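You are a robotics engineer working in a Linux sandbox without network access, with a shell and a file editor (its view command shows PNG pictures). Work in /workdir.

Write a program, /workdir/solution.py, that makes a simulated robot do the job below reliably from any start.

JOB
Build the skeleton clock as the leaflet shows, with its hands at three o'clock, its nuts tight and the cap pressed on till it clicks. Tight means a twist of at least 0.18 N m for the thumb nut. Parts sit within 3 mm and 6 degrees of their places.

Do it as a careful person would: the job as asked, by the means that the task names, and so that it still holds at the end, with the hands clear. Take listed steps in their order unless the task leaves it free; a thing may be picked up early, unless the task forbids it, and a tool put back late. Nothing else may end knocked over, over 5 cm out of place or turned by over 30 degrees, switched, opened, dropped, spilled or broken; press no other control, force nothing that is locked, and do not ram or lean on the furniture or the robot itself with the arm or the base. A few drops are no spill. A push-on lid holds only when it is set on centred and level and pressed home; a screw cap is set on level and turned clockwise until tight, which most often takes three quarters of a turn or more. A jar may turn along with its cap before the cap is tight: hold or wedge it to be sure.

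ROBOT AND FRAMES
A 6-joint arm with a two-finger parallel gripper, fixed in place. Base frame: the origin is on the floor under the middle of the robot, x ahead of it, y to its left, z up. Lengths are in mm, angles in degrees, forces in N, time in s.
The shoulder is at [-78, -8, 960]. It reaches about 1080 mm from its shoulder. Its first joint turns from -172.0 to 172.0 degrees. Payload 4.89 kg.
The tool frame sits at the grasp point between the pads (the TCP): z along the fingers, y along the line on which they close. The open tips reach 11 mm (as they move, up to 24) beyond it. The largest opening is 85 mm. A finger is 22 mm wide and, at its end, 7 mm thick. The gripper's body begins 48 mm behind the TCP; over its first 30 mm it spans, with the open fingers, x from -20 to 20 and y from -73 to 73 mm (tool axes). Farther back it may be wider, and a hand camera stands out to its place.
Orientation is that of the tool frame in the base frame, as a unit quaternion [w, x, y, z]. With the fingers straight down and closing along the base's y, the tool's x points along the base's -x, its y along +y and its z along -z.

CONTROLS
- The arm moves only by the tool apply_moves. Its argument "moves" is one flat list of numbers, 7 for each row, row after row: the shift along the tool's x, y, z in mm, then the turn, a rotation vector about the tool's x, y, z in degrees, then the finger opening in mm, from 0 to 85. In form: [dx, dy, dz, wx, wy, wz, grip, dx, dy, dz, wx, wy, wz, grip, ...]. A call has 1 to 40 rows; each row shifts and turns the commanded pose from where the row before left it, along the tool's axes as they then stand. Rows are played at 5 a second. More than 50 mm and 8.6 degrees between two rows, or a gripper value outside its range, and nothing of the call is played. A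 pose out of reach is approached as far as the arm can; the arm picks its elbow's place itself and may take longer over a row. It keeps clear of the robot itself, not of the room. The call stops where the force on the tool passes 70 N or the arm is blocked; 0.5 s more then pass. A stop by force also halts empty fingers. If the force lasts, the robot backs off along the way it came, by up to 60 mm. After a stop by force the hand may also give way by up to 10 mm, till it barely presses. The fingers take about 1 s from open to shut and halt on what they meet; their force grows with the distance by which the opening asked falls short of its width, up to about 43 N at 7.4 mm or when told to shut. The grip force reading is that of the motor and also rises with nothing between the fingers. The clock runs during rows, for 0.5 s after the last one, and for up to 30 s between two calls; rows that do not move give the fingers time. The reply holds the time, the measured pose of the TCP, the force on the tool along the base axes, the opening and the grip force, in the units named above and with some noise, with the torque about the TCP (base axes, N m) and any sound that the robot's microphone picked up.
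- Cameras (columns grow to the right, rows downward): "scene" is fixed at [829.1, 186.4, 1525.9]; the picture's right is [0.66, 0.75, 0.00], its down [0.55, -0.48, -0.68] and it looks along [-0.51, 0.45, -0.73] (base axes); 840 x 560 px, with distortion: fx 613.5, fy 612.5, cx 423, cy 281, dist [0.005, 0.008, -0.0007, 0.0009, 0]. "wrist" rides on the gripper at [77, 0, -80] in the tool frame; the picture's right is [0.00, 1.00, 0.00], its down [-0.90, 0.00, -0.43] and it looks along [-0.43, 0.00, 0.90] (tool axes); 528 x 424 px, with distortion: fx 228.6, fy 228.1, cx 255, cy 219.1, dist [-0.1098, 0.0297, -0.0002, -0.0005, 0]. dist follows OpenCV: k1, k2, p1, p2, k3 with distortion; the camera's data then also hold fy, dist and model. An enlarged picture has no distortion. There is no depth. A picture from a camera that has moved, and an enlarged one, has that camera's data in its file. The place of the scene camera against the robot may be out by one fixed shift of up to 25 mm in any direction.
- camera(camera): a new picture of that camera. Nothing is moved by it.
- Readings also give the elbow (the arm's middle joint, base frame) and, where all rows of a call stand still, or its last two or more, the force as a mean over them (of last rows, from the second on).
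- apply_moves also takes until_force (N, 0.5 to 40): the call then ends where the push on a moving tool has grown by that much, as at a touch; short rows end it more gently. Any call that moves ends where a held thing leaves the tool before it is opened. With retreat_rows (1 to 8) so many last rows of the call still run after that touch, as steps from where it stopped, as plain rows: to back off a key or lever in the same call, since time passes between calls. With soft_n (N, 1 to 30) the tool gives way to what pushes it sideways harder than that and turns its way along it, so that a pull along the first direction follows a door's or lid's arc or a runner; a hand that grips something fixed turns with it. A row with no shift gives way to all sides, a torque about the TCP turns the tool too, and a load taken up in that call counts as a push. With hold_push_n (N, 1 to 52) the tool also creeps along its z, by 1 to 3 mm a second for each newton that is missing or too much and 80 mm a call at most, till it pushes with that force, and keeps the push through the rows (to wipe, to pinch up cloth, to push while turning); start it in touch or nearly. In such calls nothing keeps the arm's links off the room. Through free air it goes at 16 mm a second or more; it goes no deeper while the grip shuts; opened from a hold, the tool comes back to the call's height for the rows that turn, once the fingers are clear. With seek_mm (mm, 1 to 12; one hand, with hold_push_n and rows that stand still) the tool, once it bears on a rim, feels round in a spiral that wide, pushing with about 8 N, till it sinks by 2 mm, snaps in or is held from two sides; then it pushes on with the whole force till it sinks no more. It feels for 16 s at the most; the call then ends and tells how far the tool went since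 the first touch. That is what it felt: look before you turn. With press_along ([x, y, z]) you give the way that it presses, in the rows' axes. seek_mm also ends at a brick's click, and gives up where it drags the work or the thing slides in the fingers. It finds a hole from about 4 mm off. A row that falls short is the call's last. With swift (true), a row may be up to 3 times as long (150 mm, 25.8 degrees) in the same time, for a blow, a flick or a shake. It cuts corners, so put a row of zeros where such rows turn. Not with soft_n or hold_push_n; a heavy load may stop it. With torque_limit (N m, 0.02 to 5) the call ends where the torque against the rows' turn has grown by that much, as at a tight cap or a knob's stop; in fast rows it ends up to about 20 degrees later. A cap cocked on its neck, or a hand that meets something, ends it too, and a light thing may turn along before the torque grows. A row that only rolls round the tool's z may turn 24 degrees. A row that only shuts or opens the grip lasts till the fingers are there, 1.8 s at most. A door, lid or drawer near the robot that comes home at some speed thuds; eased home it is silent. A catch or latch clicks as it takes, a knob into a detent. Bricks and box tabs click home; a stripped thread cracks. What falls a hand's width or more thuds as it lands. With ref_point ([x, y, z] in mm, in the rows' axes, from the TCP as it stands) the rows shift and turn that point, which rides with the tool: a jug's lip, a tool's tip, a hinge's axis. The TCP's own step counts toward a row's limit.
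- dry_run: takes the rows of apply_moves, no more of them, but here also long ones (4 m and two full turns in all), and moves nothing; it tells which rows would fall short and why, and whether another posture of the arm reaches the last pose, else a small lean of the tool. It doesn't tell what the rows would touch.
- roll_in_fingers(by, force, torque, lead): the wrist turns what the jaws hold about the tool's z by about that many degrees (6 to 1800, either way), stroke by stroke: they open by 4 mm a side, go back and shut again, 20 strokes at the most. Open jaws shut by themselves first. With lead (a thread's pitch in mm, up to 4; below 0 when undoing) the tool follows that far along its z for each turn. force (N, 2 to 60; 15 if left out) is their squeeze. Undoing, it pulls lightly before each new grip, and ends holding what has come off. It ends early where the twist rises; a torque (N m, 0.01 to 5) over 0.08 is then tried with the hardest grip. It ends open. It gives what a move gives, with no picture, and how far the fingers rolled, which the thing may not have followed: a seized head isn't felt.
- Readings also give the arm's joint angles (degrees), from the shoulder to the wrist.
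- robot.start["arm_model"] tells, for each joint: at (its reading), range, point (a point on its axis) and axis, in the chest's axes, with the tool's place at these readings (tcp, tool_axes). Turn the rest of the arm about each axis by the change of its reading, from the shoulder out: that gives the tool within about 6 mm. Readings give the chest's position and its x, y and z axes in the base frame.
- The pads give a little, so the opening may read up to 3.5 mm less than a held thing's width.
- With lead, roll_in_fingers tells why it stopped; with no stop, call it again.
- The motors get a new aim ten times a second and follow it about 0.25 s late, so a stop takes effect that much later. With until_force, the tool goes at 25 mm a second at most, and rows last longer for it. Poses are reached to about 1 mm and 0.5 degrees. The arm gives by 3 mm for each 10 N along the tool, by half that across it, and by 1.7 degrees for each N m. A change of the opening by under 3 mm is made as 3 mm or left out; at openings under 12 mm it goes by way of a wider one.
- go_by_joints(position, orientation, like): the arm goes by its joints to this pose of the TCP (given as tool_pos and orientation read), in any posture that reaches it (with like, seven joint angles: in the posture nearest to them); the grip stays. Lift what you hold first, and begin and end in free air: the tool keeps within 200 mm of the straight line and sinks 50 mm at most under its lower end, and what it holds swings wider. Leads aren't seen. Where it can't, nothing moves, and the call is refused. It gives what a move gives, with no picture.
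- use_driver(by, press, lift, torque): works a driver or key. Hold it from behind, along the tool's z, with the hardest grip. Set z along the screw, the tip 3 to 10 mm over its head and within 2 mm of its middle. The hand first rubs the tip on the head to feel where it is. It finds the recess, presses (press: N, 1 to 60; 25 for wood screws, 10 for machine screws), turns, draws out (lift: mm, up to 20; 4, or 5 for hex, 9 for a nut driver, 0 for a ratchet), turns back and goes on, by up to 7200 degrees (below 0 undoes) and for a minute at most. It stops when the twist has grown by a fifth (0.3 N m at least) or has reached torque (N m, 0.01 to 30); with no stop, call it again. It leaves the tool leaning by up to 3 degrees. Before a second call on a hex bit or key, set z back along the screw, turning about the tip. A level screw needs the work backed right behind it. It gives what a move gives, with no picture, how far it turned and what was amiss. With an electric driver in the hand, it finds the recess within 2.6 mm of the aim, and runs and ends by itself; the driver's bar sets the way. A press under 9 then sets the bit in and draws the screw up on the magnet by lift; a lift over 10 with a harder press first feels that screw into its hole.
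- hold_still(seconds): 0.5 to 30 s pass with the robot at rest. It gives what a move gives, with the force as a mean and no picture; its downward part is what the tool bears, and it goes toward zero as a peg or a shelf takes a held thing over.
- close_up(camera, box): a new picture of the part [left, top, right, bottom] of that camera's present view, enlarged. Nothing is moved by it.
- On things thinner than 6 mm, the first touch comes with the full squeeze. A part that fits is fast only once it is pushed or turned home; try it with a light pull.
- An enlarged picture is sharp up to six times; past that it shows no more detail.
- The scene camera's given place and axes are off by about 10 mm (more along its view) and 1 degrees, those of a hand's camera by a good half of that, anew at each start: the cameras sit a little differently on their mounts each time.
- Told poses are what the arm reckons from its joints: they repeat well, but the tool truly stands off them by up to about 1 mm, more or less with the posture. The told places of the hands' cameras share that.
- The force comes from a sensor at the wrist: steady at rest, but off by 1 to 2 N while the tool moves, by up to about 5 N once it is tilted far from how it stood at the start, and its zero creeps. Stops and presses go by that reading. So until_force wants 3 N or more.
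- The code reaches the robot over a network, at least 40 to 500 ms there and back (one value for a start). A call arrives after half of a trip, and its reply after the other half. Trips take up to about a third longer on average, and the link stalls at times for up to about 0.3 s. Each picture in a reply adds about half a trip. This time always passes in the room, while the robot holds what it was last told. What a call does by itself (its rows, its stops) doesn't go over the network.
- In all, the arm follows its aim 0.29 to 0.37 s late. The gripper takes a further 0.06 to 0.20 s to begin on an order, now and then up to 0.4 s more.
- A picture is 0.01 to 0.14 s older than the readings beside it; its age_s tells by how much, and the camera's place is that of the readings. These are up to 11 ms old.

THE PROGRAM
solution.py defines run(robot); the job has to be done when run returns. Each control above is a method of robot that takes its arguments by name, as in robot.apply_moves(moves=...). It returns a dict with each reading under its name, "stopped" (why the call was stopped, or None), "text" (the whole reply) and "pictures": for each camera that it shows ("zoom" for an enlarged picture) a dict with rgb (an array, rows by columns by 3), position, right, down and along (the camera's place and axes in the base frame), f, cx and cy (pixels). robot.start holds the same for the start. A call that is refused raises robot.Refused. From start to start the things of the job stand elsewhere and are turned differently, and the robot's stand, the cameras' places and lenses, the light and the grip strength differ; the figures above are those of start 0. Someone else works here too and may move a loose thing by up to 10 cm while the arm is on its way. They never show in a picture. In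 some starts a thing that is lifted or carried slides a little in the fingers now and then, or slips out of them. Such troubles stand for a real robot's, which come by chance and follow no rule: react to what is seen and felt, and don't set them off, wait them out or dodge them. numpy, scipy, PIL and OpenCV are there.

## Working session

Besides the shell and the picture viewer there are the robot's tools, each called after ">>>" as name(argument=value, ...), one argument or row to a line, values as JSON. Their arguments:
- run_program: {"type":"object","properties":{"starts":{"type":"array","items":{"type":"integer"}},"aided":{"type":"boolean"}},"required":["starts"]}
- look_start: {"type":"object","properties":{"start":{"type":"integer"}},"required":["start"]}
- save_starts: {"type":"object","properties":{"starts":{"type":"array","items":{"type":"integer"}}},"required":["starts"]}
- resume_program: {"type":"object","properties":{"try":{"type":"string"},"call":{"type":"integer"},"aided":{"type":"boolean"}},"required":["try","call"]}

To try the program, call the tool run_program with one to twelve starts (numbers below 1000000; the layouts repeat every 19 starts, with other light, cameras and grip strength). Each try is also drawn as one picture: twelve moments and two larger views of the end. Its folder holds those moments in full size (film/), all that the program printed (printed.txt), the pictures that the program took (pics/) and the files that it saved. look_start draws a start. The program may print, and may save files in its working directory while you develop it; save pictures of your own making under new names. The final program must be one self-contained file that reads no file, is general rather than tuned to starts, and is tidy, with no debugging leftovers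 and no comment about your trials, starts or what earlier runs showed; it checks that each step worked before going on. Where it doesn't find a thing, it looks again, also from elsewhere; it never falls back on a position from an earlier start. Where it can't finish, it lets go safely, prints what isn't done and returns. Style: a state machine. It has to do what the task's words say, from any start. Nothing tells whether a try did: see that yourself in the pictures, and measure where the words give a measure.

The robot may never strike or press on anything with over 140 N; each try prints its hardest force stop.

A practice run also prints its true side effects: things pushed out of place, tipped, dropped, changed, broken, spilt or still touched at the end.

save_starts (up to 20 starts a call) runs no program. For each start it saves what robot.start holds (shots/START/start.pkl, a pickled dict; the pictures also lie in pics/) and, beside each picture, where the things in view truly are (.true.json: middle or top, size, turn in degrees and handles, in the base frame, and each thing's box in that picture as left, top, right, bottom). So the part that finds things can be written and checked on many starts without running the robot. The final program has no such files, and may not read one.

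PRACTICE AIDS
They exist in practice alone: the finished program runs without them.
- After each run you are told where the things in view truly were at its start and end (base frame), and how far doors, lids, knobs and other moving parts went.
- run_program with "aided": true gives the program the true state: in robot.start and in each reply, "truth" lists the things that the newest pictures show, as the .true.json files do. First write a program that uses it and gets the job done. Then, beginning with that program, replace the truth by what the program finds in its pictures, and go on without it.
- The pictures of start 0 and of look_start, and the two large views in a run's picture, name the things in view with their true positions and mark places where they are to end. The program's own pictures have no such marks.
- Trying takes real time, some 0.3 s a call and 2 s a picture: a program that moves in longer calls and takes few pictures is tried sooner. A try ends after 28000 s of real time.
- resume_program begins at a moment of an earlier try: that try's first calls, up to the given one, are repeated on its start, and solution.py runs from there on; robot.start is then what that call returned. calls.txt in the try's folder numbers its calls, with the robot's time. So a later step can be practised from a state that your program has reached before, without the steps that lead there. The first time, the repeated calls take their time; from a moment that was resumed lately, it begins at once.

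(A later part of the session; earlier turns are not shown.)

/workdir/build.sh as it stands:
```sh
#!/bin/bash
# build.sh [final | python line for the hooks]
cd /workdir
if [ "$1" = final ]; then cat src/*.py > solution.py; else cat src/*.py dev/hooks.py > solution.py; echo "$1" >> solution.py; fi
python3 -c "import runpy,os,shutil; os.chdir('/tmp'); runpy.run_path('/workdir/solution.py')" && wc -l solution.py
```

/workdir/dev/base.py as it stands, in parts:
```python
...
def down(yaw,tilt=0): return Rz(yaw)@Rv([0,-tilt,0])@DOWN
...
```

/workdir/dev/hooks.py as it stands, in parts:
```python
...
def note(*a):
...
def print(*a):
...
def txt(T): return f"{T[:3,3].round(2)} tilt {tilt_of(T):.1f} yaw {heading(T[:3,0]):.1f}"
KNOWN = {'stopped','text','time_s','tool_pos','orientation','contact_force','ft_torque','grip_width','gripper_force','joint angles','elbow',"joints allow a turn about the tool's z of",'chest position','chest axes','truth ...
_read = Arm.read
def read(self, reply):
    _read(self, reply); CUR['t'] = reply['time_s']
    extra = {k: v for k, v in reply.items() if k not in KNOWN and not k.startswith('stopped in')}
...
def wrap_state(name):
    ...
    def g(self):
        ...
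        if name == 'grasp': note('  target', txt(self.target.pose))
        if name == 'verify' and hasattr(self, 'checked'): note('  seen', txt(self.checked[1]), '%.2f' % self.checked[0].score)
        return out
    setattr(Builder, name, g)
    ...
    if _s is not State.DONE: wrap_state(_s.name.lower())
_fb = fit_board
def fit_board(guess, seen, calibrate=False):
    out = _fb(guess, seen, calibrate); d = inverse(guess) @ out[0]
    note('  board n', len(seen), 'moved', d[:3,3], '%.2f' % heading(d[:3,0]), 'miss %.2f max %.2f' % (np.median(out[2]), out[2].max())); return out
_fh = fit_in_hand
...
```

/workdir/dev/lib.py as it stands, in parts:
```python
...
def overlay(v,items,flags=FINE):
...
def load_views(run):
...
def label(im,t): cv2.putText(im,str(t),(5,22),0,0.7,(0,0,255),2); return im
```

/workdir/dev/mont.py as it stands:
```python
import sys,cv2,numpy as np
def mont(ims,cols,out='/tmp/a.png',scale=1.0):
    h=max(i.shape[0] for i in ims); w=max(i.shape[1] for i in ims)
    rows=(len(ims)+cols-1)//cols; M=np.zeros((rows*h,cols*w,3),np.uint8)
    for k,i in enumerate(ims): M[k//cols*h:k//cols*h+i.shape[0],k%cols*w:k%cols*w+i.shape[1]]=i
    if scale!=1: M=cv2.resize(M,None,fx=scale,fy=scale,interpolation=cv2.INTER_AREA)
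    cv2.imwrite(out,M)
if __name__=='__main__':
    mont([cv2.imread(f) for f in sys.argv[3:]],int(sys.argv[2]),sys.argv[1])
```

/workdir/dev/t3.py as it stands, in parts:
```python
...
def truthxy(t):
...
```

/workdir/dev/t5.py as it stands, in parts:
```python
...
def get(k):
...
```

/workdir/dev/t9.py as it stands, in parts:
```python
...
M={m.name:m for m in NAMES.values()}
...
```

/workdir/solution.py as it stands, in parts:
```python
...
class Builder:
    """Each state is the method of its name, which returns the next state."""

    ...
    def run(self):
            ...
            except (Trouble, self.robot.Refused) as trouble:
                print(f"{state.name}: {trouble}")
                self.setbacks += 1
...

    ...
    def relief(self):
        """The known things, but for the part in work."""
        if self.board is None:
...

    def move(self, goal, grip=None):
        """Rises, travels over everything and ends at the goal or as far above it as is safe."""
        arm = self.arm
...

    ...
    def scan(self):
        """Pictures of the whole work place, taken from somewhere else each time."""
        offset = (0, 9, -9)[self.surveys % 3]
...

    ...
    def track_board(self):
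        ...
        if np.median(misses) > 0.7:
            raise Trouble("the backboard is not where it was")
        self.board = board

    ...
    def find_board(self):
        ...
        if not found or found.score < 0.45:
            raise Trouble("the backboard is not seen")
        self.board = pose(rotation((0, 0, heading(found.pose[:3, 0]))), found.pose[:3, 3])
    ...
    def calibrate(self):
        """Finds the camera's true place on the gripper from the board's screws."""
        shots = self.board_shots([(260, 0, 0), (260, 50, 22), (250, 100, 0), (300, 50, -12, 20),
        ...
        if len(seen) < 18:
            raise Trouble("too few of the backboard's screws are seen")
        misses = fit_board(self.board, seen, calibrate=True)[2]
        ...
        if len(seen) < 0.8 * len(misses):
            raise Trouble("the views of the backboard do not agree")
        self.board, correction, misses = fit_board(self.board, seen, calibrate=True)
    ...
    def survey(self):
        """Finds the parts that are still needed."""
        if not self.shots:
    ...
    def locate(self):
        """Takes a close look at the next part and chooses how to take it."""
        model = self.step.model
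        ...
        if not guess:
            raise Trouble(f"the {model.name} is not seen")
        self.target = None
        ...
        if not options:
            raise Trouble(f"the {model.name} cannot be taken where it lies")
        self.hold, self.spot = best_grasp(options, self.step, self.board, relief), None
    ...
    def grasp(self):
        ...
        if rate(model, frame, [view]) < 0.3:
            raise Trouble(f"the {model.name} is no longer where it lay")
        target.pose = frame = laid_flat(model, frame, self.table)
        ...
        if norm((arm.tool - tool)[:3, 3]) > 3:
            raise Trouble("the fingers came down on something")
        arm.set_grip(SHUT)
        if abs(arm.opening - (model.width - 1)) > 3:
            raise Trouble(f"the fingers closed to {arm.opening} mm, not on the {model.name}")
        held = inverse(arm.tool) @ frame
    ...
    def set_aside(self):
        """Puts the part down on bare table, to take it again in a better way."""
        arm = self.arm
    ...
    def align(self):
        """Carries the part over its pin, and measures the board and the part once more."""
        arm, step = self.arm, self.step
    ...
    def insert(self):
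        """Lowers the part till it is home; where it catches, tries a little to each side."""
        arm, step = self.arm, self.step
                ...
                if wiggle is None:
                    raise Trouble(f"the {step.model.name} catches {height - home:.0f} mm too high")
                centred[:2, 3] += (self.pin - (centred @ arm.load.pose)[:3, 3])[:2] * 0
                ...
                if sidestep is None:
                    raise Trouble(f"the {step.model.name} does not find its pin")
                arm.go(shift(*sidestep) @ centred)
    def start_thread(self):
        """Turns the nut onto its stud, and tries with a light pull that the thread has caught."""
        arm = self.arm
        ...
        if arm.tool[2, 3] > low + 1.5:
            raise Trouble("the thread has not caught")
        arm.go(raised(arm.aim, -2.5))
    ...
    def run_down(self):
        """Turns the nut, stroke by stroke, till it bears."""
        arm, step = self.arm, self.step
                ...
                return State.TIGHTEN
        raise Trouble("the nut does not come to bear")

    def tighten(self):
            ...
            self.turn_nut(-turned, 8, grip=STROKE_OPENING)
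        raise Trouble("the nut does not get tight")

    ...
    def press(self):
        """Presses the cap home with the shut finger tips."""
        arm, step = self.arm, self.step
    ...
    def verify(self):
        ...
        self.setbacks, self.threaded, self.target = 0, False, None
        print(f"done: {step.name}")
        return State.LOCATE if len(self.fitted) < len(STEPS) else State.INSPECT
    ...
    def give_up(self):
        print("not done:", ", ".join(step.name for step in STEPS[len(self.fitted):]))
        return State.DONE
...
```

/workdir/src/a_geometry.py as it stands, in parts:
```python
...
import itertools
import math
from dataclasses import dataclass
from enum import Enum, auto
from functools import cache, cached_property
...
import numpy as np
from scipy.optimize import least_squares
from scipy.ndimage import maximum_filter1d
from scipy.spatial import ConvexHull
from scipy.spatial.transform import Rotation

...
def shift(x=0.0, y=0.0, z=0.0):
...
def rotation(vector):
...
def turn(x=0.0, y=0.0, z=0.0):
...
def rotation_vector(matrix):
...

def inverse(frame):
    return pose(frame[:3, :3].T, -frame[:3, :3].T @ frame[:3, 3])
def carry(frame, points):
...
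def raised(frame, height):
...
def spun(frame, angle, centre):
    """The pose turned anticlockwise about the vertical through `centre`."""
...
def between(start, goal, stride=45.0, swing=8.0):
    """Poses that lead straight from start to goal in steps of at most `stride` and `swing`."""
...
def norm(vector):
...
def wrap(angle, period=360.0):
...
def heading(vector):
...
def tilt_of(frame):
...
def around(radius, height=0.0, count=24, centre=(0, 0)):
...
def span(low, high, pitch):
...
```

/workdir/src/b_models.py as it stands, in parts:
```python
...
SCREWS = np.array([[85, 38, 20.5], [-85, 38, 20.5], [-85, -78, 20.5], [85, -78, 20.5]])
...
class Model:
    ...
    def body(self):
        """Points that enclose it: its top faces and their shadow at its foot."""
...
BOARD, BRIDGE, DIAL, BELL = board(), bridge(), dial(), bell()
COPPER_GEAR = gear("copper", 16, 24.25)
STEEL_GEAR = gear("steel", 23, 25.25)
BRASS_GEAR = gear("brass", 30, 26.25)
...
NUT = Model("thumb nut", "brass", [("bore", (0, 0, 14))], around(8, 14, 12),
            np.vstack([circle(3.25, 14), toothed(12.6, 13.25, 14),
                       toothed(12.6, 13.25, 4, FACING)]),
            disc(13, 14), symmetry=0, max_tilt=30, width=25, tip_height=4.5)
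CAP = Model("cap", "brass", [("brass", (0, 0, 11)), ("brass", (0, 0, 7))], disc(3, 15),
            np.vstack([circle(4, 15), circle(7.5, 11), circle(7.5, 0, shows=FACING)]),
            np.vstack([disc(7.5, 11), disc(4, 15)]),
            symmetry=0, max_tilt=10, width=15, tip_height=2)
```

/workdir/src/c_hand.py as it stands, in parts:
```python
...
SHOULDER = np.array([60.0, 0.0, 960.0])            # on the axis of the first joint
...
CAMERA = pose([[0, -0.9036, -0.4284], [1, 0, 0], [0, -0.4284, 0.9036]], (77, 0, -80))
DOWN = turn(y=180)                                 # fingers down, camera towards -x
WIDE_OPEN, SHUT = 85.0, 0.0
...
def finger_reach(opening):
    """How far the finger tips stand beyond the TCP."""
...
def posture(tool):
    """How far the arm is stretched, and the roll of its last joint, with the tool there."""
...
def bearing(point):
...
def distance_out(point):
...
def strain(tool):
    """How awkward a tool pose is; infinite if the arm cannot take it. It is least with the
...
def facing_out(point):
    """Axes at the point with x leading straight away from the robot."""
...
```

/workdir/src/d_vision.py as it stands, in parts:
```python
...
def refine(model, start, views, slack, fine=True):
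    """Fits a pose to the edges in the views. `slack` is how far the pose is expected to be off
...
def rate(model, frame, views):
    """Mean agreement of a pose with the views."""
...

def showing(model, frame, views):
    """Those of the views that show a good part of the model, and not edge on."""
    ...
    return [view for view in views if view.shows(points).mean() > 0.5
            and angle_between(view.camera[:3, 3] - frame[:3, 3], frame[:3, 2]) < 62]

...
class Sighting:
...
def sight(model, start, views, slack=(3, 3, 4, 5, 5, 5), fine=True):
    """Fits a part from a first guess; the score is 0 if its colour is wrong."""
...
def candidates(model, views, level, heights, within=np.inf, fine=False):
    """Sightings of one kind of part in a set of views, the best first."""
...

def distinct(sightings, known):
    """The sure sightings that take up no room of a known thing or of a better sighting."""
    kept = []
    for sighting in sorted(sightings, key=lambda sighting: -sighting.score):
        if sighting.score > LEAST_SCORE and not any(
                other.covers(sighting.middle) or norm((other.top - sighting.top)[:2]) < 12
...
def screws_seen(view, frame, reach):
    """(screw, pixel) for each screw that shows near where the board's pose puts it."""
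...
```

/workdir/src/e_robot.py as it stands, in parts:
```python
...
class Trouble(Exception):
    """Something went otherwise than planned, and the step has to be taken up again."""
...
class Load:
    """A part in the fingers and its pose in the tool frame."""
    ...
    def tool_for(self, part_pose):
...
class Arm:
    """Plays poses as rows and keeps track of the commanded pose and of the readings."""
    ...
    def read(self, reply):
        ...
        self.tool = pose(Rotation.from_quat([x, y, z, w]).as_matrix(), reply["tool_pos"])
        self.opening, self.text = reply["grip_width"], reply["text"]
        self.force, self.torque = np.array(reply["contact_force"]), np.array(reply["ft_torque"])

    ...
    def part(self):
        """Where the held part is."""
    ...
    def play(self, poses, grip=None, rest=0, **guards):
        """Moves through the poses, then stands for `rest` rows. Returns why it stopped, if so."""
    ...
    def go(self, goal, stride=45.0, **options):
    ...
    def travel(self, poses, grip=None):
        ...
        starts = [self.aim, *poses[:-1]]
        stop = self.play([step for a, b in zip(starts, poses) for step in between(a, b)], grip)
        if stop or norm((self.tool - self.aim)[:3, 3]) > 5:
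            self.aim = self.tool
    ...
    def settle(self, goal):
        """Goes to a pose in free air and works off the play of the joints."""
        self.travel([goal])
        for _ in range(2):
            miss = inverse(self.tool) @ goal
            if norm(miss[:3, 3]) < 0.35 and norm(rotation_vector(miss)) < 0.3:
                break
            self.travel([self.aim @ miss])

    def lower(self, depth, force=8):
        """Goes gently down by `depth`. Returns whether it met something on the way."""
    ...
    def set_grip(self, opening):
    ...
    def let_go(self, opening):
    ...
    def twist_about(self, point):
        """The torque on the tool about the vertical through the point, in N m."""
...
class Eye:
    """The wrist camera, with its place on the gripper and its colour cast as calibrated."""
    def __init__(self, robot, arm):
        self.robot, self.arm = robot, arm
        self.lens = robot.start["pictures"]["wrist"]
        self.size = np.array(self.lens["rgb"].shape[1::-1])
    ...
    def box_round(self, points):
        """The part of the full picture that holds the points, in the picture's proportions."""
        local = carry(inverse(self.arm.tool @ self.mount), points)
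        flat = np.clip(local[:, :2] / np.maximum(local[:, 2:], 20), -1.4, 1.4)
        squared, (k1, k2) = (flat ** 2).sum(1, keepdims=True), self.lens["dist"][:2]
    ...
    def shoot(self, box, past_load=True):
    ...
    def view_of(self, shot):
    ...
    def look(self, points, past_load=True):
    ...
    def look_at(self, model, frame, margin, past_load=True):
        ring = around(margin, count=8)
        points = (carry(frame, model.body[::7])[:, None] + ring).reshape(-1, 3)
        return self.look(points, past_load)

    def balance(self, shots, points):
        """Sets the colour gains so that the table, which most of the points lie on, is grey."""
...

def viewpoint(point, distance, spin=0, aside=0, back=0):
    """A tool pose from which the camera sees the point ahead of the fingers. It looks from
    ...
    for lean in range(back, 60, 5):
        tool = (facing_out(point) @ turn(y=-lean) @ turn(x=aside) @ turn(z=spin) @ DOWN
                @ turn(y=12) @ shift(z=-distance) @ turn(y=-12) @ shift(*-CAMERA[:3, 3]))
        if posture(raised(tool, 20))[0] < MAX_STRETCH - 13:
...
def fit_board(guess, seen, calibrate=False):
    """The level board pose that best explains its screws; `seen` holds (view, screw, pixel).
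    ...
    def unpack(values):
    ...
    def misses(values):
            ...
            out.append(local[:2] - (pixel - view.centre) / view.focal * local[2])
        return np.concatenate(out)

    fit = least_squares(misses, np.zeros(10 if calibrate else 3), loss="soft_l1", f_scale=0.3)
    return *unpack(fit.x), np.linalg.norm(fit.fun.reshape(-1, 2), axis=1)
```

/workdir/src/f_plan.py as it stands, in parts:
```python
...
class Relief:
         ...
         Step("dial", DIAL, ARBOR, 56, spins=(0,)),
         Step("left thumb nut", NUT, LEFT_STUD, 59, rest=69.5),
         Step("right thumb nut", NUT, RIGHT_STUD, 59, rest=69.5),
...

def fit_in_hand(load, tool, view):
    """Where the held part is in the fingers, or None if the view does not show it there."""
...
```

```bash
cd /workdir; python3 - <<'E'
import re
def sub(f,a,b):
    s=open(f).read(); assert s.count(a)==1,(f,a[:50],s.count(a)); open(f,'w').write(s.replace(a,b))
e='src/e_robot.py'
sub(e,"@ turn(y=12) @ shift(z=-distance) @ turn(y=-12) @","@ turn(y=-10) @ shift(z=-distance) @ turn(y=10) @")
sub(e,'''def viewpoint(point, distance, spin=0, aside=0, back=0):''','''def viewpoint(point, distance, aside=0, back=0):''')
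sub(e," @ turn(x=aside) @ turn(z=spin) @ DOWN"," @ turn(x=aside) @ DOWN")
sub(e,'''        return np.concatenate(out)

    fit = least_squares(misses, np.zeros(10 if calibrate else 3), loss="soft_l1", f_scale=0.3)
    return *unpack(fit.x), np.linalg.norm(fit.fun.reshape(-1, 2), axis=1)''','''        return np.concatenate([*out, values * reluctance])

    reluctance = np.array([0.02, 0.02, 0.15] + calibrate * [0.01, 0.03, 0.03, 0.03, 0.3, 0.3, 0.3])
    fit = least_squares(misses, np.zeros(len(reluctance)), loss="soft_l1", f_scale=0.3)
    return *unpack(fit.x), np.linalg.norm(fit.fun[:2 * len(seen)].reshape(-1, 2), axis=1)''')
sub(e,'''        stop = self.play([step for a, b in zip(starts, poses) for step in between(a, b)], grip)
''','''        steps = [step for a, b in zip(starts, poses) for step in between(a, b)]
        stop = self.play(steps, grip, rest=1)
''')
sub(e,'''        self.travel([goal])
        for _ in range(2):
            miss = inverse(self.tool) @ goal
            if norm(miss[:3, 3]) < 0.35 and norm(rotation_vector(miss)) < 0.3:
                break
            self.travel([self.aim @ miss])''','''        for _ in range(3):
            miss = inverse(self.tool) @ goal
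            if norm(miss[:2, 3]) < 0.35 and abs(miss[2, 3]) < 0.8 and angle_of(miss) < 0.4:
                break
            if self.go(self.aim @ miss, stride=5, until_force=6):
                raise Trouble("the hand met something")''')
sub(e,'''"""Goes to a pose in free air and works off the play of the joints."""''','''"""Goes gently to a pose near by and works off the play of the joints."""''')
sub(e,'''        self.opening, self.text = reply["grip_width"], reply["text"]
''','''        self.opening, self.clicked = reply["grip_width"], "click" in reply["text"]
''')
sub('src/a_geometry.py','''def inverse(frame):''','''def angle_of(frame):
    return norm(rotation_vector(frame))


def inverse(frame):''')
sub('src/a_geometry.py','''import math
from dataclasses''','''import math
from contextlib import suppress
from dataclasses''')
sub('src/a_geometry.py','''from scipy.optimize import least_squares
from scipy.ndimage import maximum_filter1d
''','''from scipy.ndimage import maximum_filter1d
from scipy.optimize import least_squares
''')
s=open('src/f_plan.py').read().replace('rest=69.5','rest=66.5'); open('src/f_plan.py','w').write(s)
E
cat > src/g_machine.py <<'E'


# --------------------------------------------------------------------------- the state machine

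BENCH_HEIGHT = 740      # about where a work table is looked for; the board's screws then tell
FARTHEST = 1000         # nothing farther out than this is in reach
MAX_SETBACKS = 10       # in one step
TIGHT = 0.23            # N m: the 0.18 that is asked for, and the sensor's noise
HARDEST_PRESS = 56
SURVEY_BOX = (120, 45, 390, 262)
SURVEY_ROWS = ((490, 0, (-33, -11, 11, 33)), (630, 0, (33, 11, -11, -33)),
               (770, 8, (-34, -17, 0, 17, 34)))            # distance out, lean, bearings
CALIBRATION_STATIONS = ((0, 0, 270, 0), (0, 0, 270, 100), (0, 0, 270, -100), (0, 0, 140, -100),
                        (0, 0, 140, 0), (0, 0, 140, 100), (-30, 110, 190, 0),
                        (-30, -110, 190, 0))               # out, aside, up and roll
SIDESTEPS = [*around(1.1, count=5), *around(2.2, count=8)]
WIGGLES = (1.2, -1.2, 2.4, -2.4, 3.6, -3.6, 5, -5)


class State(Enum):
    FIND_BOARD = auto()
    CALIBRATE = auto()
    SURVEY = auto()
    LOCATE = auto()
    GRASP = auto()
    SET_ASIDE = auto()
    ALIGN = auto()
    INSERT = auto()
    START_THREAD = auto()
    RUN_DOWN = auto()
    TIGHTEN = auto()
    RELEASE = auto()
    PRESS = auto()
    VERIFY = auto()
    RECOVER = auto()
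    INSPECT = auto()
    GIVE_UP = auto()
    DONE = auto()


@dataclass
class Progress:
    """How the present step stands."""
    setbacks: int = 0
    spin: float = 0                 # the way that its part faces on the board
    height: float = 0               # of a nut on its stud
    strokes: int = 0                # that the nut has been given since it was set on
    secured: bool = False           # the nut has been tightened, the cap pressed


class Builder:
    """Each state is the method of its name, which returns the next state."""

    def __init__(self, robot):
        self.robot, self.arm = robot, Arm(robot)
        self.eye = Eye(robot, self.arm)
        self.troubles = Trouble, robot.Refused
        scene = robot.start["pictures"]["scene"]
        way = (BENCH_HEIGHT - scene["position"][2]) / scene["along"][2]
        self.work_bearing = bearing(scene["position"] + way * scene["along"])
        self.board, self.calibrated = None, False
        self.fitted = []                # the pose on the board of each part that is done
        self.loose = []                 # sightings of parts that lie about
        self.shots, self.overview, self.scans = [], [], 0
        self.target, self.close_views, self.hold = None, [], None
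        self.spot = None                # where the target is to be put down, if not on the clock
        self.now = Progress()

    def run(self):
        state = State.FIND_BOARD
        while state is not State.DONE:
            try:
                state = getattr(self, state.name.lower())()
            except self.troubles as trouble:
                print(f"{state.name}: {trouble}")
                self.now.setbacks += 1
                state = State.RECOVER
            if self.now.setbacks > MAX_SETBACKS and state is not State.DONE:
                state = State.GIVE_UP

    # ---- what the states share

    @property
    def step(self):
        return STEPS[len(self.fitted)]

    @property
    def table(self):
        return BENCH_HEIGHT if self.board is None else self.board[2, 3]

    @property
    def pin(self):
        return self.step.pose(self.board, 0)[:3, 3]

    def needed(self):
        return list(dict.fromkeys(step.model for step in STEPS[len(self.fitted):]))

    def clock(self):
        return [Sighting(BOARD, self.board)] + [Sighting(step.model, self.board @ place)
                                                for step, place in zip(STEPS, self.fitted)]

    def relief(self):
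        """The known things, but for the part in work."""
        if self.board is None:
            return Relief(self.table, [Sighting(CAP, shift(z=self.table))])
        others = [thing for thing in self.loose if thing.score > 0.5 and thing is not self.target]
        return Relief(self.table, self.clock() + others)

    def move(self, goal, grip=None):
        """Rises, travels over everything and ends at the goal or as far above it as is safe."""
        arm = self.arm
        opening = arm.opening if grip is None else max(arm.opening, grip)
        poses = route(arm.aim, goal, self.relief(), min(opening, WIDE_OPEN), arm.load)
        if grip not in (None, arm.grip) and norm(poses[0] - arm.aim) > 1:
            arm.travel(poses[:1])
        arm.travel(poses, grip)

    def look_from(self, tool):
        self.move(tool, None if self.arm.load else WIDE_OPEN)

    def two_views(self, model, frame, margin):
        views = []
        for aside in (18, -18):
            self.look_from(viewpoint(carry(frame, model.top), 230, aside))
            views.append(self.eye.look_at(model, frame, margin))
        return views

    def scan(self):
        """Pictures of the whole work place, taken from somewhere else each time."""
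        offset = (0, 9, -9)[self.scans % 3]
        self.scans += 1
        self.shots = []
        for out, lean, bearings in SURVEY_ROWS:
            for angle in bearings:
                eye = (shift(*SHOULDER[:2], self.table + 380)
                       @ turn(z=self.work_bearing + angle + offset) @ shift(out))
                self.look_from(eye @ turn(y=-lean) @ DOWN @ shift(*-CAMERA[:3, 3]))
                self.shots.append(self.eye.shoot(SURVEY_BOX))

    def screws_from(self, tools, margin):
        """The board's screws as seen from each tool pose, found without trusting its last pose."""
        seen = []
        for tool in tools:
            self.look_from(tool)
            view = self.eye.look(carry(self.board, SCREWS[:, None] + around(margin, count=8)))
            found = candidates(BOARD, [view], self.board, (-12, 0, 12), within=140)
            found = max([sight(BOARD, self.board, [view], fine=False), *found],
                        key=lambda sighting: sighting.score)
            if found.score > 0.3:
                seen += [(view, *screw) for screw in screws_seen(view, found.pose, 2.5)]
        return seen

    def glance_at_board(self):
        """Renews the board's pose from where the camera is. Returns whether it is in its place."""
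        view = self.eye.look(carry(self.board, SCREWS[:, None] + around(10, count=8)))
        seen = [(view, *screw) for screw in screws_seen(view, self.board, 2.5)]
        if seen:
            board, _, misses = fit_board(self.board, seen)
            if misses.max() < 0.6 and (len(seen) > 1 or rate(BOARD, board, [view]) > 0.15):
                self.board = board
                return True
        return rate(BOARD, self.board, [view]) > 0.3

    def follow_board(self):
        """Finds the board again after it has been shifted."""
        middle = carry(self.board, SCREWS.mean(0))
        seen = self.screws_from([viewpoint(middle, 340, aside) for aside in (14, -14)], 100)
        board, _, misses = fit_board(self.board, seen)
        if len(seen) < 4 or np.median(misses) > 0.7:
            raise Trouble("the backboard is not where it was")
        self.board = board

    def measure_load(self):
        """Renews the held part's place in the fingers. Returns whether it was seen there."""
        arm = self.arm
        view = self.eye.look_at(arm.load.model, arm.part, 10, past_load=False)
        load = fit_in_hand(arm.load, view.camera @ inverse(self.eye.mount), view)
        arm.load = load or arm.load
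        return bool(load)

    def height_of_part(self):
        return self.arm.part[2, 3] - self.table

    def turn_nut(self, angle, swing, sink=0, **options):
        """Turns the tool clockwise about the stud. Returns why it stopped and how far it turned."""
        begin = self.arm.aim
        stop = self.arm.play([raised(spun(begin, -angle * t, self.pin), -sink * t)
                              for t in span(0, 1, swing / max(abs(angle), 1))], **options)
        turned = -heading((self.arm.aim @ inverse(begin))[:3, 0])
        return stop, angle / 2 + wrap(turned - angle / 2)

    def on_pin(self):
        """Looks at the present step's pin. Returns a sighting of its part there, or None."""
        step, model = self.step, self.step.model
        views = self.two_views(model, step.pose(self.board, step.seat, self.now.spin), 12)
        if not self.glance_at_board():
            self.follow_board()
        found = [sight(model, step.pose(self.board, height, self.now.spin), views,
                       (1, 1, 2, 2, 2, 3)) for height in {step.seat, step.rest or step.seat}]
        if max(sighting.score for sighting in found) < 0.55:
            found += candidates(model, views, step.pose(self.board, step.seat),
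                                span(0, step.pin[2] - step.seat, 2), within=15, fine=True)
        found = max(found, key=lambda sighting: sighting.score)
        return found if found.score > 0.4 else None

    # ---- the states

    def find_board(self):
        self.scan()
        level, found = shift(z=self.table), []
        for shot in self.shots:
            found += candidates(BOARD, [self.eye.view_of(shot)], level, (-24, -12, 0, 12, 24))
        found = max(found, key=lambda sighting: sighting.score, default=None)
        if not found or found.score < 0.45:
            raise Trouble("the backboard is not seen")
        self.board = pose(rotation((0, 0, heading(found.pose[:3, 0]))), found.pose[:3, 3])
        return State.CALIBRATE

    def calibrate(self):
        """Finds the camera's true place on the gripper from the board's screws."""
        middle = carry(self.board, SCREWS.mean(0))
        tools = [facing_out(middle) @ shift(*place) @ turn(z=roll) @ DOWN
                 for *place, roll in CALIBRATION_STATIONS]
        tools += [viewpoint(middle, 290, *lean) for lean in ((22, 0), (0, 25), (-22, 0))]
        seen = self.screws_from(tools, 25)
        if len(seen) < 24:
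            raise Trouble("too few of the backboard's screws are seen")
        misses = fit_board(self.board, seen, calibrate=True)[2]
        seen = [screw for screw, miss in zip(seen, misses) if miss < 1.3]
        if len(seen) < 0.8 * len(misses):
            raise Trouble("the views of the backboard do not agree")
        self.board, correction, _ = fit_board(self.board, seen, calibrate=True)
        self.eye.mount, self.calibrated = self.eye.mount @ correction, True
        ring = np.vstack([around(radius, 0, 60, (0, 20)) for radius in (165, 180)])
        self.eye.balance(self.shots, carry(self.board, ring))
        return State.SURVEY

    def survey(self):
        """Finds the parts that are still needed."""
        if not self.shots:
            self.scan()
        self.overview, self.shots = [self.eye.view_of(shot) for shot in self.shots], []
        level = shift(z=self.table)
        found = [sighting for model in self.needed()
                 for sighting in candidates(model, self.overview, level, span(0, 21, 3))
                 if distance_out(sighting.top) < FARTHEST]
        self.loose = distinct(found, self.clock())
        return State.LOCATE

    def locate(self):
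        """Takes a close look at the next part and chooses how to take it."""
        model, self.target = self.step.model, None
        guess = next((thing for thing in self.loose if thing.model is model), None)
        if not guess:
            raise Trouble(f"the {model.name} is not seen")
        self.close_views = views = self.two_views(model, guess.pose, 30)
        self.loose.remove(guess)
        level = shift(*guess.pose[:2, 3], self.table)
        heights = span(0, 21, 3) + max(0, guess.pose[2, 3] - self.table - 18)
        found = [sight(model, guess.pose, views)]
        for rival in self.needed():
            found += candidates(rival, views, level, heights, within=40, fine=rival is model)
        self.target = next((thing for thing in distinct(found, [])
                            if thing.model is model and thing.score > 0.45), None)
        if not self.target:
            return State.LOCATE
        self.target.pose = laid_flat(model, self.target.pose, self.table)
        self.loose.insert(0, self.target)
        relief = self.relief()
        options = grasps(self.target, relief, views)
        if not options:
            raise Trouble(f"the {model.name} cannot be taken where it lies")
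        self.hold, self.spot = best_grasp(options, self.step, self.board, relief), None
        if self.hold is None:
            self.hold, self.spot = staging(self.target, options, relief, self.overview)
        return State.GRASP

    def grasp(self):
        arm, target = self.arm, self.target
        model = target.model
        above = approach(target, target.pose @ self.hold)
        self.move(above, open_width(model))
        arm.go(above, stride=5, until_force=6)
        view = self.eye.look_at(model, target.pose, 5)
        if showing(model, target.pose, [view], 72):
            frame = refine(model, target.pose, [*self.close_views, view], (1, 1, 1, 2, 2, 2))
            if rate(model, frame, [view]) < 0.3:
                raise Trouble(f"the {model.name} is no longer where it lay")
            target.pose = laid_flat(model, frame, self.table)
        tool = target.pose @ self.hold
        arm.settle(approach(target, tool))
        arm.go(arm.aim @ inverse(approach(target, tool)) @ tool, stride=2.5, until_force=6)
        if norm((arm.tool - tool)[:3, 3]) > 3:
            raise Trouble("the fingers came down on something")
        arm.set_grip(SHUT)
        if abs(arm.opening - (model.width - 1)) > 3:
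            raise Trouble(f"the fingers closed to {arm.opening} mm, not on the {model.name}")
        held = inverse(arm.tool) @ target.pose
        arm.load = Load(model, shift(y=-carry(held, (0, 0, model.tip_height + 3))[1]) @ held)
        self.loose.remove(target)
        return State.ALIGN if self.spot is None else State.SET_ASIDE

    def set_aside(self):
        """Puts the part down on bare table, to take it again in a better way."""
        arm, spot, self.spot = self.arm, self.spot, None
        model = arm.load.model
        if spot is None:
            spot = free_spot(arm.load, arm.tool[:3, 3], self.relief(), self.overview)
        self.move(arm.load.tool_for(spot))
        self.measure_load()
        arm.go(arm.load.tool_for(raised(spot, 22)), stride=5, until_force=6)
        arm.lower(self.height_of_part() + 4, force=5)
        self.loose.insert(0, Sighting(model, spot))
        arm.let_go(open_width(model))
        self.now.setbacks += 1
        return State.LOCATE

    def align(self):
        """Carries the part over its pin, and measures the board and the part once more."""
        arm, step = self.arm, self.step
        cost, spin = placing(step, self.board, arm.load, self.relief())
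        if cost == math.inf:
            return State.SET_ASIDE
        self.move(arm.load.tool_for(step.pose(self.board, step.pin[2] + 10, spin)))
        if not self.glance_at_board():
            self.follow_board()
            self.move(arm.load.tool_for(step.pose(self.board, step.pin[2] + 10, spin)))
        if not self.measure_load():
            return State.SET_ASIDE
        if not step.spins:
            spin = heading((inverse(self.board) @ arm.part)[:3, 0])
        hover = arm.load.tool_for(step.pose(self.board, step.pin[2] + 3, spin))
        if (norm((hover - arm.tool)[:2, 3]) > 9 or angle_of(inverse(hover) @ arm.tool) > 16
                or effort(hover, arm.load, self.relief(), open_width(step.model)) == math.inf):
            raise Trouble(f"the {step.model.name} has moved in the fingers")
        arm.settle(hover)
        self.now = Progress(self.now.setbacks, spin)
        return State.INSERT

    def insert(self):
        """Lowers the part till it is home; where it catches, tries a little to each side."""
        arm, step = self.arm, self.step
        home = step.rest or step.seat
        sidesteps, wiggles = iter(SIDESTEPS), iter(WIGGLES)
        offset = np.eye(4)
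        while True:
            arm.lower(self.height_of_part() - home + 2.5)
            if abs(self.height_of_part() - home) > 1.3:
                self.measure_load()
            height = self.height_of_part()
            if height < home + 1.5:
                return State.START_THREAD if step.model is NUT else State.RELEASE
            arm.go(raised(arm.aim, 3.5))
            if step.model.symmetry and height < step.pin[2] - 3:
                wiggle = next(wiggles, None)
                if wiggle is None:
                    raise Trouble(f"the {step.model.name} catches {height - home:.0f} mm too high")
                offset = turn(z=wiggle)
            else:
                sidestep = next(sidesteps, None)
                if sidestep is None:
                    raise Trouble(f"the {step.model.name} does not find its pin")
                offset = shift(*sidestep)
            goal = arm.load.tool_for(step.pose(self.board, height + 1.5, self.now.spin) @ offset)
            arm.go(raised(arm.aim @ inverse(arm.tool) @ goal, 0))

    def start_thread(self):
        """Turns the nut onto its stud, and tries with a light pull that the thread has caught."""
        arm = self.arm
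        self.turn_nut(FIRST_TURN, 6)
        low, self.now.height = arm.tool[2, 3], min(self.height_of_part(), self.step.rest)
        arm.go(raised(arm.aim, low + 3 - arm.aim[2, 3]))
        if arm.tool[2, 3] > low + 1.5:
            raise Trouble("the thread has not caught")
        arm.go(raised(arm.aim, -3))
        arm.let_go(STROKE_OPENING)
        return State.RUN_DOWN

    def run_down(self):
        """Turns the nut, stroke by stroke, till it bears."""
        arm, step, now = self.arm, self.step, self.now
        load, first, last = stroke(step, self.board, self.relief())
        tool = load.tool_for(step.pose(self.board, now.height, first))
        self.move(tool, STROKE_OPENING)
        arm.settle(raised(tool, 12))
        arm.lower(12)
        lead = THREAD_PITCH * (first - last) / 360
        for _ in range(math.ceil((now.height - step.seat + 3) / lead)):
            sink = np.clip(now.height - step.seat, 0, lead)
            stop, turned = self.turn_nut(first - last, 8, sink, grip=SHUT, torque_limit=0.15)
            if abs(arm.opening - NUT.width) > 3:
                raise Trouble("the nut is not between the fingers")
            now.height -= sink * turned / (first - last)
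            now.strokes += 1
            self.turn_nut(-turned, 8, grip=STROKE_OPENING)
            if stop and (now.height < step.seat + 2 or turned < 30):
                return State.TIGHTEN
        raise Trouble("the nut does not come to bear")

    def tighten(self):
        """Turns on in small steps till the twist is there; past it the pads slip on the rim."""
        arm = self.arm
        for _ in range(4):
            zero, twists = arm.twist_about(self.pin), []
            arm.set_grip(SHUT)
            while len(twists) < 10 and sum(twist > TIGHT for twist in twists) < 3:
                self.turn_nut(4, 2)
                twists.append(arm.twist_about(self.pin) - zero)
            if sum(twist > TIGHT for twist in twists) >= 2:
                self.now.secured = True
                return State.RELEASE
            self.turn_nut(-4 * len(twists), 8, grip=STROKE_OPENING)
        raise Trouble("the nut does not get tight")

    def release(self):
        arm, model = self.arm, self.step.model
        if arm.load and model.symmetry:
            self.now.spin = heading((inverse(self.board) @ arm.part)[:3, 0])
        arm.let_go(open_width(model))
        return State.VERIFY

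    def press(self):
        """Presses the cap home with the shut finger tips."""
        arm, step = self.arm, self.step
        top, tips = step.pose(self.board, step.rest + 15), shift(z=-finger_reach(SHUT))
        tool = min((top @ turn(z=spin) @ turn(y=-pitch) @ DOWN @ tips
                    for spin in range(0, 360, 15) for pitch in (0, 6, 12)),
                   key=lambda tool: strain(raised(tool, 20)) + tilt_of(tool @ DOWN))
        self.move(raised(tool, 20))
        arm.set_grip(SHUT)
        arm.settle(raised(tool, 6))
        arm.lower(9, force=6)
        for _ in range(20):
            arm.go(raised(arm.aim, -2))
            if arm.clicked or arm.force[2] > HARDEST_PRESS:
                break
        self.now.secured = True
        arm.go(raised(tool, 20), stride=10)
        return State.VERIFY

    def verify(self):
        """Looks how the part sits on its pin, and so what is left to do in this step."""
        step, now = self.step, self.now
        found, self.target = self.on_pin(), None
        if not found:
            now.setbacks += 1
            return State.SURVEY
        place = inverse(step.pose(self.board, 0)) @ found.pose
        height, spin = place[2, 3], heading(place[:3, 0])
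        centred = norm(place[:2, 3]) < 2 and tilt_of(place) < 5 and height < step.pin[2] - 0.5
        facing = min((abs(wrap(spin - wanted)) for wanted in step.spins), default=0) < 3
        if centred and facing and height < step.seat + 1.6 and (now.secured or not step.rest):
            print(f"done: {step.name}")
            self.fitted.append(step.pose(np.eye(4), step.seat, spin))
            self.now = Progress()
            return State.LOCATE if len(self.fitted) < len(STEPS) else State.INSPECT
        now.setbacks += 1
        if centred and step.model is CAP:
            return State.PRESS
        if centred and step.model is NUT and (not now.strokes or height < step.rest - 1.5):
            now.height = height
            return State.RUN_DOWN
        self.loose.insert(0, found)
        return State.LOCATE

    def recover(self):
        arm = self.arm
        if not self.calibrated:
            self.board = None
            return State.FIND_BOARD
        if arm.load:
            return State.ALIGN
        if arm.grip == SHUT:
            arm.set_grip(open_width(self.step.model))
        return State.VERIFY

    def inspect(self):
        self.move(viewpoint(self.board[:3, 3], 380), WIDE_OPEN)
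        return State.DONE

    def give_up(self):
        """Puts down what is held and draws the hand back."""
        arm = self.arm
        print("not done:", ", ".join(step.name for step in STEPS[len(self.fitted):]))
        with suppress(*self.troubles):
            if arm.load:
                self.set_aside()
        with suppress(*self.troubles):
            if arm.load:
                arm.lower(self.height_of_part(), force=5)
            if arm.grip == SHUT:
                arm.let_go(open_width(self.step.model))
            self.move(raised(arm.aim, 80))
        return State.DONE


def run(robot):
    Builder(robot).run()
E
python3 - <<'E'
def sub(f,a,b):
    s=open(f).read(); assert s.count(a)==1,(f,a[:50],s.count(a)); open(f,'w').write(s.replace(a,b))
import os; os.chdir('/workdir')
sub('src/d_vision.py','def showing(model, frame, views):','def showing(model, frame, views, steepest=62):')
sub('src/d_vision.py','frame[:3, 2]) < 62]','frame[:3, 2]) < steepest]')
sub('src/d_vision.py','\n\n\n\ndef distinct','\n\n\ndef distinct')
sub('src/e_robot.py','local = carry(inverse(self.arm.tool @ self.mount), points)\n        flat','local = carry(inverse(self.arm.tool @ self.mount), points).reshape(-1, 3)\n        flat')
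sub('src/e_robot.py','''        points = (carry(frame, model.body[::7])[:, None] + ring).reshape(-1, 3)
        return self.look(points, past_load)''','''        return self.look(carry(frame, model.body[::7])[:, None] + ring, past_load)''')
sub('src/f_plan.py','''def fit_in_hand(''','''def staging(sighting, options, relief, views):
    """One of the grasps, and a place on the table at which that grasp can put the part down."""
    for _, grasp in options[:8]:
        with suppress(Trouble):
            load = Load(sighting.model, inverse(grasp))
            return grasp, free_spot(load, sighting.top, relief, views)
    raise Trouble(f"there is no place to put the {sighting.model.name} down")


def fit_in_hand(''')
h='dev/hooks.py'
sub(h,"""        if name == 'verify' and hasattr(self, 'checked'): note('  seen', txt(self.checked[1]), '%.2f' % self.checked[0].score)
""","")
sub(h,"_fb = fit_board\n","""_op = Builder.on_pin
def on_pin(self):
    f = _op(self); note('  on pin', f and txt(inverse(self.step.pose(self.board, 0)) @ f.pose) + ' %.2f' % f.score); return f
Builder.on_pin = on_pin
_tr = Arm.travel
def travel(self, poses, grip=None):
    try: _tr(self, poses, grip)
    except Trouble: note('  travel fail: wanted', txt(poses[-1]), 'is', txt(self.tool), 'posture', [tuple(np.round(posture(p))) for p in poses][::3], CUR['text'][-300:].replace('\\n', ' ')); raise
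Arm.travel = travel
_fb = fit_board
""")
sub(h,"CUR['t'] = reply['time_s']","CUR['t'] = reply['time_s']; CUR['text'] = reply['text']")
sub(h,"np.median(out[2]), out[2].max())); return out","np.median(out[2]) if seen else 0, max(out[2], default=0))); return out")
E
./build.sh; cd dev; OMP_NUM_THREADS=1 python3 t9.py 1 3 6 8 9 12 18
```

```text
1843 solution.py
1 | copp L8 q-4 c2/2 | bras L32 q124 c9/2 | dial L8 q-1 c2/3 | left s240/0 | righ s240/0 | bell s240/0 | minu NOGRASP 15s
3 | copp L8 q-4 c2/2 | dial NOSPOT L50 q150 c16/5 | left s240/0 | righ s240/0 | bell L8 q-4 c2/0 | bell s240/0 | minu L0 q-44 c0/5 16s
6 | copp NOGRASP | dial L32 q148 c22/3 | left L8 q2 c2/0 s140/8 | righ s230/0 | bell s210/0 | minu NOGRASP 12s
8 | copp L8 q64 c2/2 | stee L14 q4 c3/2 | dial L32 q158 c15/2 | left s230/0 | righ s230/0 | bell L8 q2 c2/0 | bell L8 q4 c2/0 s160/8 | hour NOGRASP 11s
9 | copp L8 q-2 c2/2 | dial L20 q-16 c12/2 | left s230/0 | righ s230/0 | bell s230/0 | hour L0 q-121 c4/2 | minu NOGRASP 13s
12 | copp L8 q-4 c2/2 | dial STAGE[708. 215.] L44 q139 c14/8 | left s240/0 | righ s240/0 | bell - | bell L8 q4 c2/1 s130/14 | hour NOGRASP 12s
18 | copp L8 q1 c2/2 | dial NOSPOT L50 q167 c27/inf | left s240/0 | righ s240/0 | bell - | bell s240/0 | minu L0 q-2 c0/6 13s
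```

```bash
cd /workdir/dev; cat > t11.py <<'E'
from t9 import *
for k,name in ((1,'minute hand'),(6,'copper gear'),(6,'minute hand'),(8,'hour hand'),(9,'minute hand'),(12,'hour hand')):
    V,TR=get(k); acc=[Sighting(M[n],T,s) for n,T,s in pickle.load(open(f'/tmp/acc{k}.pkl','rb'))]
    a=[a for a in acc if a.model.name==name][0]; t=[t for t in TR if t['name']==name][0]
    B=[a for a in acc if a.model is BOARD][0].pose
    print(k,name,txt(a.pose),round(a.score,2),t['centre'],t['tilt'],t['foot_top_z'],'out',round(distance_out(a.top)),'on board',carry(inverse(B),a.top).round(),[(o.model.name[:6],round(norm(o.top-a.top))) for o in acc if o is not a and norm(o.top-a.top)<90])
E
OMP_NUM_THREADS=1 python3 t11.py
```

```text
1 minute hand [490.23 307.48 739.89] tilt 0.7 yaw -31.9 0.77 [503.0, 328.0, 745.0] 0 [740.0, 750.0] out 529 on board [-163. -174.   12.] [('minute', 9)]
6 copper gear [487.56 322.96 739.68] tilt 0.3 yaw 69.1 0.71 [488.0, 322.0, 748.0] 0 [740.0, 756.0] out 536 on board [ 216. -263.   17.] [('minute', 86), ('steel ', 87), ('minute', 84), ('copper', 16)]
6 minute hand [443.49 396.44 740.48] tilt 1.2 yaw 10.3 0.77 [439.0, 420.0, 745.0] 0 [740.0, 750.0] out 552 on board [ 184. -343.   12.] [('copper', 86), ('minute', 8), ('copper', 84)]
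8 hour hand [628.54 517.08 739.75] tilt 0.6 yaw -36.0 0.79 [638.0, 529.0, 745.0] 0 [740.0, 750.0] out 769 on board [-151.  -20.    9.] [('minute', 62), ('hour h', 8)]
9 minute hand [538.52 322.45 740.01] tilt 3.8 yaw 55.4 0.83 [518.0, 337.0, 745.0] 0 [740.0, 750.0] out 576 on board [-167.  -75.   12.] [('minute', 12)]
12 hour hand [575.34 419.02 740.76] tilt 2.0 yaw -67.0 0.75 [590.0, 425.0, 745.0] 0 [740.0, 750.0] out 664 on board [-154. -123.   13.] [('steel ', 75), ('hour h', 14), ('copper', 70)]
```

```bash
cd /workdir/dev; cat > t12.py <<'E'
from t9 import *
for k in (3,18,12,6,8,10,17):
    V,TR=get(k); acc=[Sighting(M[n],T,s) for n,T,s in pickle.load(open(f'/tmp/acc{k}.pkl','rb'))]
    acc=[a for a in acc if min(norm(a.pose[:2,3]-truthxy(t)) for t in TR if NAMES[t['name']] is a.model)<13 and a.pose[2,3]<760]
    a=[a for a in acc if a.model is DIAL][0]; B=[a for a in acc if a.model is BOARD][0].pose; t=[t for t in TR if t['name']=='clock dial'][0]
    R=Relief(739.7,[o for o in acc if o.model not in (DIAL,COPPER_GEAR,STEEL_GEAR,BRASS_GEAR,BRIDGE)])
    F=facing_out(a.top); print(k,txt(a.pose),round(a.score,2),'out',round(distance_out(a.top)),'normal(out,aside)',(inverse(F)@a.pose)[:3,2].round(2),'bar',round(heading((inverse(F)@a.pose)[:3,0])),t['centre'])
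    for c,g in grasps(a,R,V)[:4]:
        T=a.pose@g; L=Load(DIAL,inverse(g)); print('   c%.1f'%c,'pitch %.0f'%math.degrees(math.asin(g[2,0])),'lean %.0f'%tilt_of(T@DOWN),'post',np.round(posture(T)),'place',round(placing(STEPS[4],B,L,R)[0],1))
E
OMP_NUM_THREADS=1 python3 t12.py
```

```text
3 [665.26 846.55 751.78] tilt 8.7 yaw -30.3 0.75 out 1042 normal(out,aside) [0.1  0.12 0.99] bar -85 [665.0, 848.0, 758.0]
   c16.4 pitch 50 lean 42 post [790. 150.] place 4.5
   c17.0 pitch 44 lean 36 post [803. 149.] place 4.5
   c17.4 pitch 50 lean 42 post [806. 138.] place 3.3
   c17.5 pitch 44 lean 38 post [796. 160.] place 6.1
18 [1122.7    60.62  744.74] tilt 4.1 yaw -22.5 0.73 out 1065 normal(out,aside) [ 0.05 -0.05  1.  ] bar -26 [1121.0, 60.0, 755.0]
   c27.5 pitch 50 lean 48 post [803. 167.] place inf
12 [1006.32  332.3   751.54] tilt 13.9 yaw -44.6 0.79 out 1006 normal(out,aside) [0.19 0.15 0.97] bar -64 [1007.0, 334.0, 759.0]
   c13.7 pitch 44 lean 30 post [793. 139.] place 8.0
   c14.6 pitch 50 lean 36 post [800. 127.] place 6.2
   c14.8 pitch 50 lean 36 post [777. 140.] place 8.3
   c15.0 pitch 38 lean 25 post [798. 151.] place 10.1
6 [1070.26   87.13  749.32] tilt 5.9 yaw -30.0 0.79 out 1015 normal(out,aside) [ 0.07 -0.07  0.99] bar -35 [1072.0, 87.0, 757.0]
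   c17.0 pitch 44 lean 38 post [ 795. -153.] place inf
   c18.3 pitch 38 lean 32 post [ 807. -152.] place inf
   c18.8 pitch 38 lean 33 post [ 791. -164.] place inf
   c18.9 pitch 38 lean 36 post [792. 149.] place 2.7
8 [1004.43  393.55  744.41] tilt 7.1 yaw -132.9 0.82 out 1023 normal(out,aside) [-0.02  0.12  0.99] bar -156 [1004.0, 394.0, 752.0]
   c13.4 pitch 38 lean 35 post [797. 134.] place 4.5
   c14.9 pitch 44 lean 41 post [786. 135.] place 6.9
   c15.3 pitch 32 lean 31 post [800. 146.] place 2.8
   c15.4 pitch 38 lean 36 post [784. 146.] place 3.1
10 [1039.58  328.6   751.39] tilt 0.1 yaw -168.0 0.76 out 1033 normal(out,aside) [-0. -0.  1.] bar 173 [1039.0, 328.0, 759.0]
   c14.4 pitch 44 lean 44 post [791. 145.] place inf
   c14.7 pitch 38 lean 38 post [803. 144.] place inf
   c15.1 pitch 38 lean 38 post [792. 156.] place inf
   c16.2 pitch 44 lean 44 post [809. 131.] place inf
17 [510.34 908.06 751.25] tilt 0.2 yaw 4.2 0.81 out 1014 normal(out,aside) [0. 0. 1.] bar -59 [510.0, 908.0, 759.0]
   c11.9 pitch 38 lean 38 post [792. 135.] place inf
   c12.6 pitch 32 lean 32 post [793. 148.] place inf
   c13.2 pitch 44 lean 44 post [781. 137.] place inf
   c13.4 pitch 44 lean 44 post [803. 122.] place inf
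```

```bash
cd /workdir/dev; cat > u4.py <<'E'
from lib import *
L=load_views('019'); M=L[50]['mount']; ims=[]
for i in (31,32,33,27):
    v=V(L[i],M); im=overlay(v,[(CAP,shift(*p)) for p in ([300.7,1025.17,762.05],[303.03,1041.06,739.9],[384.39,987.35,762.])])
    ims.append(label(im,i))
mont(ims,2,scale=0.9)
E
python3 u4.py
```

```text
(no output)
```

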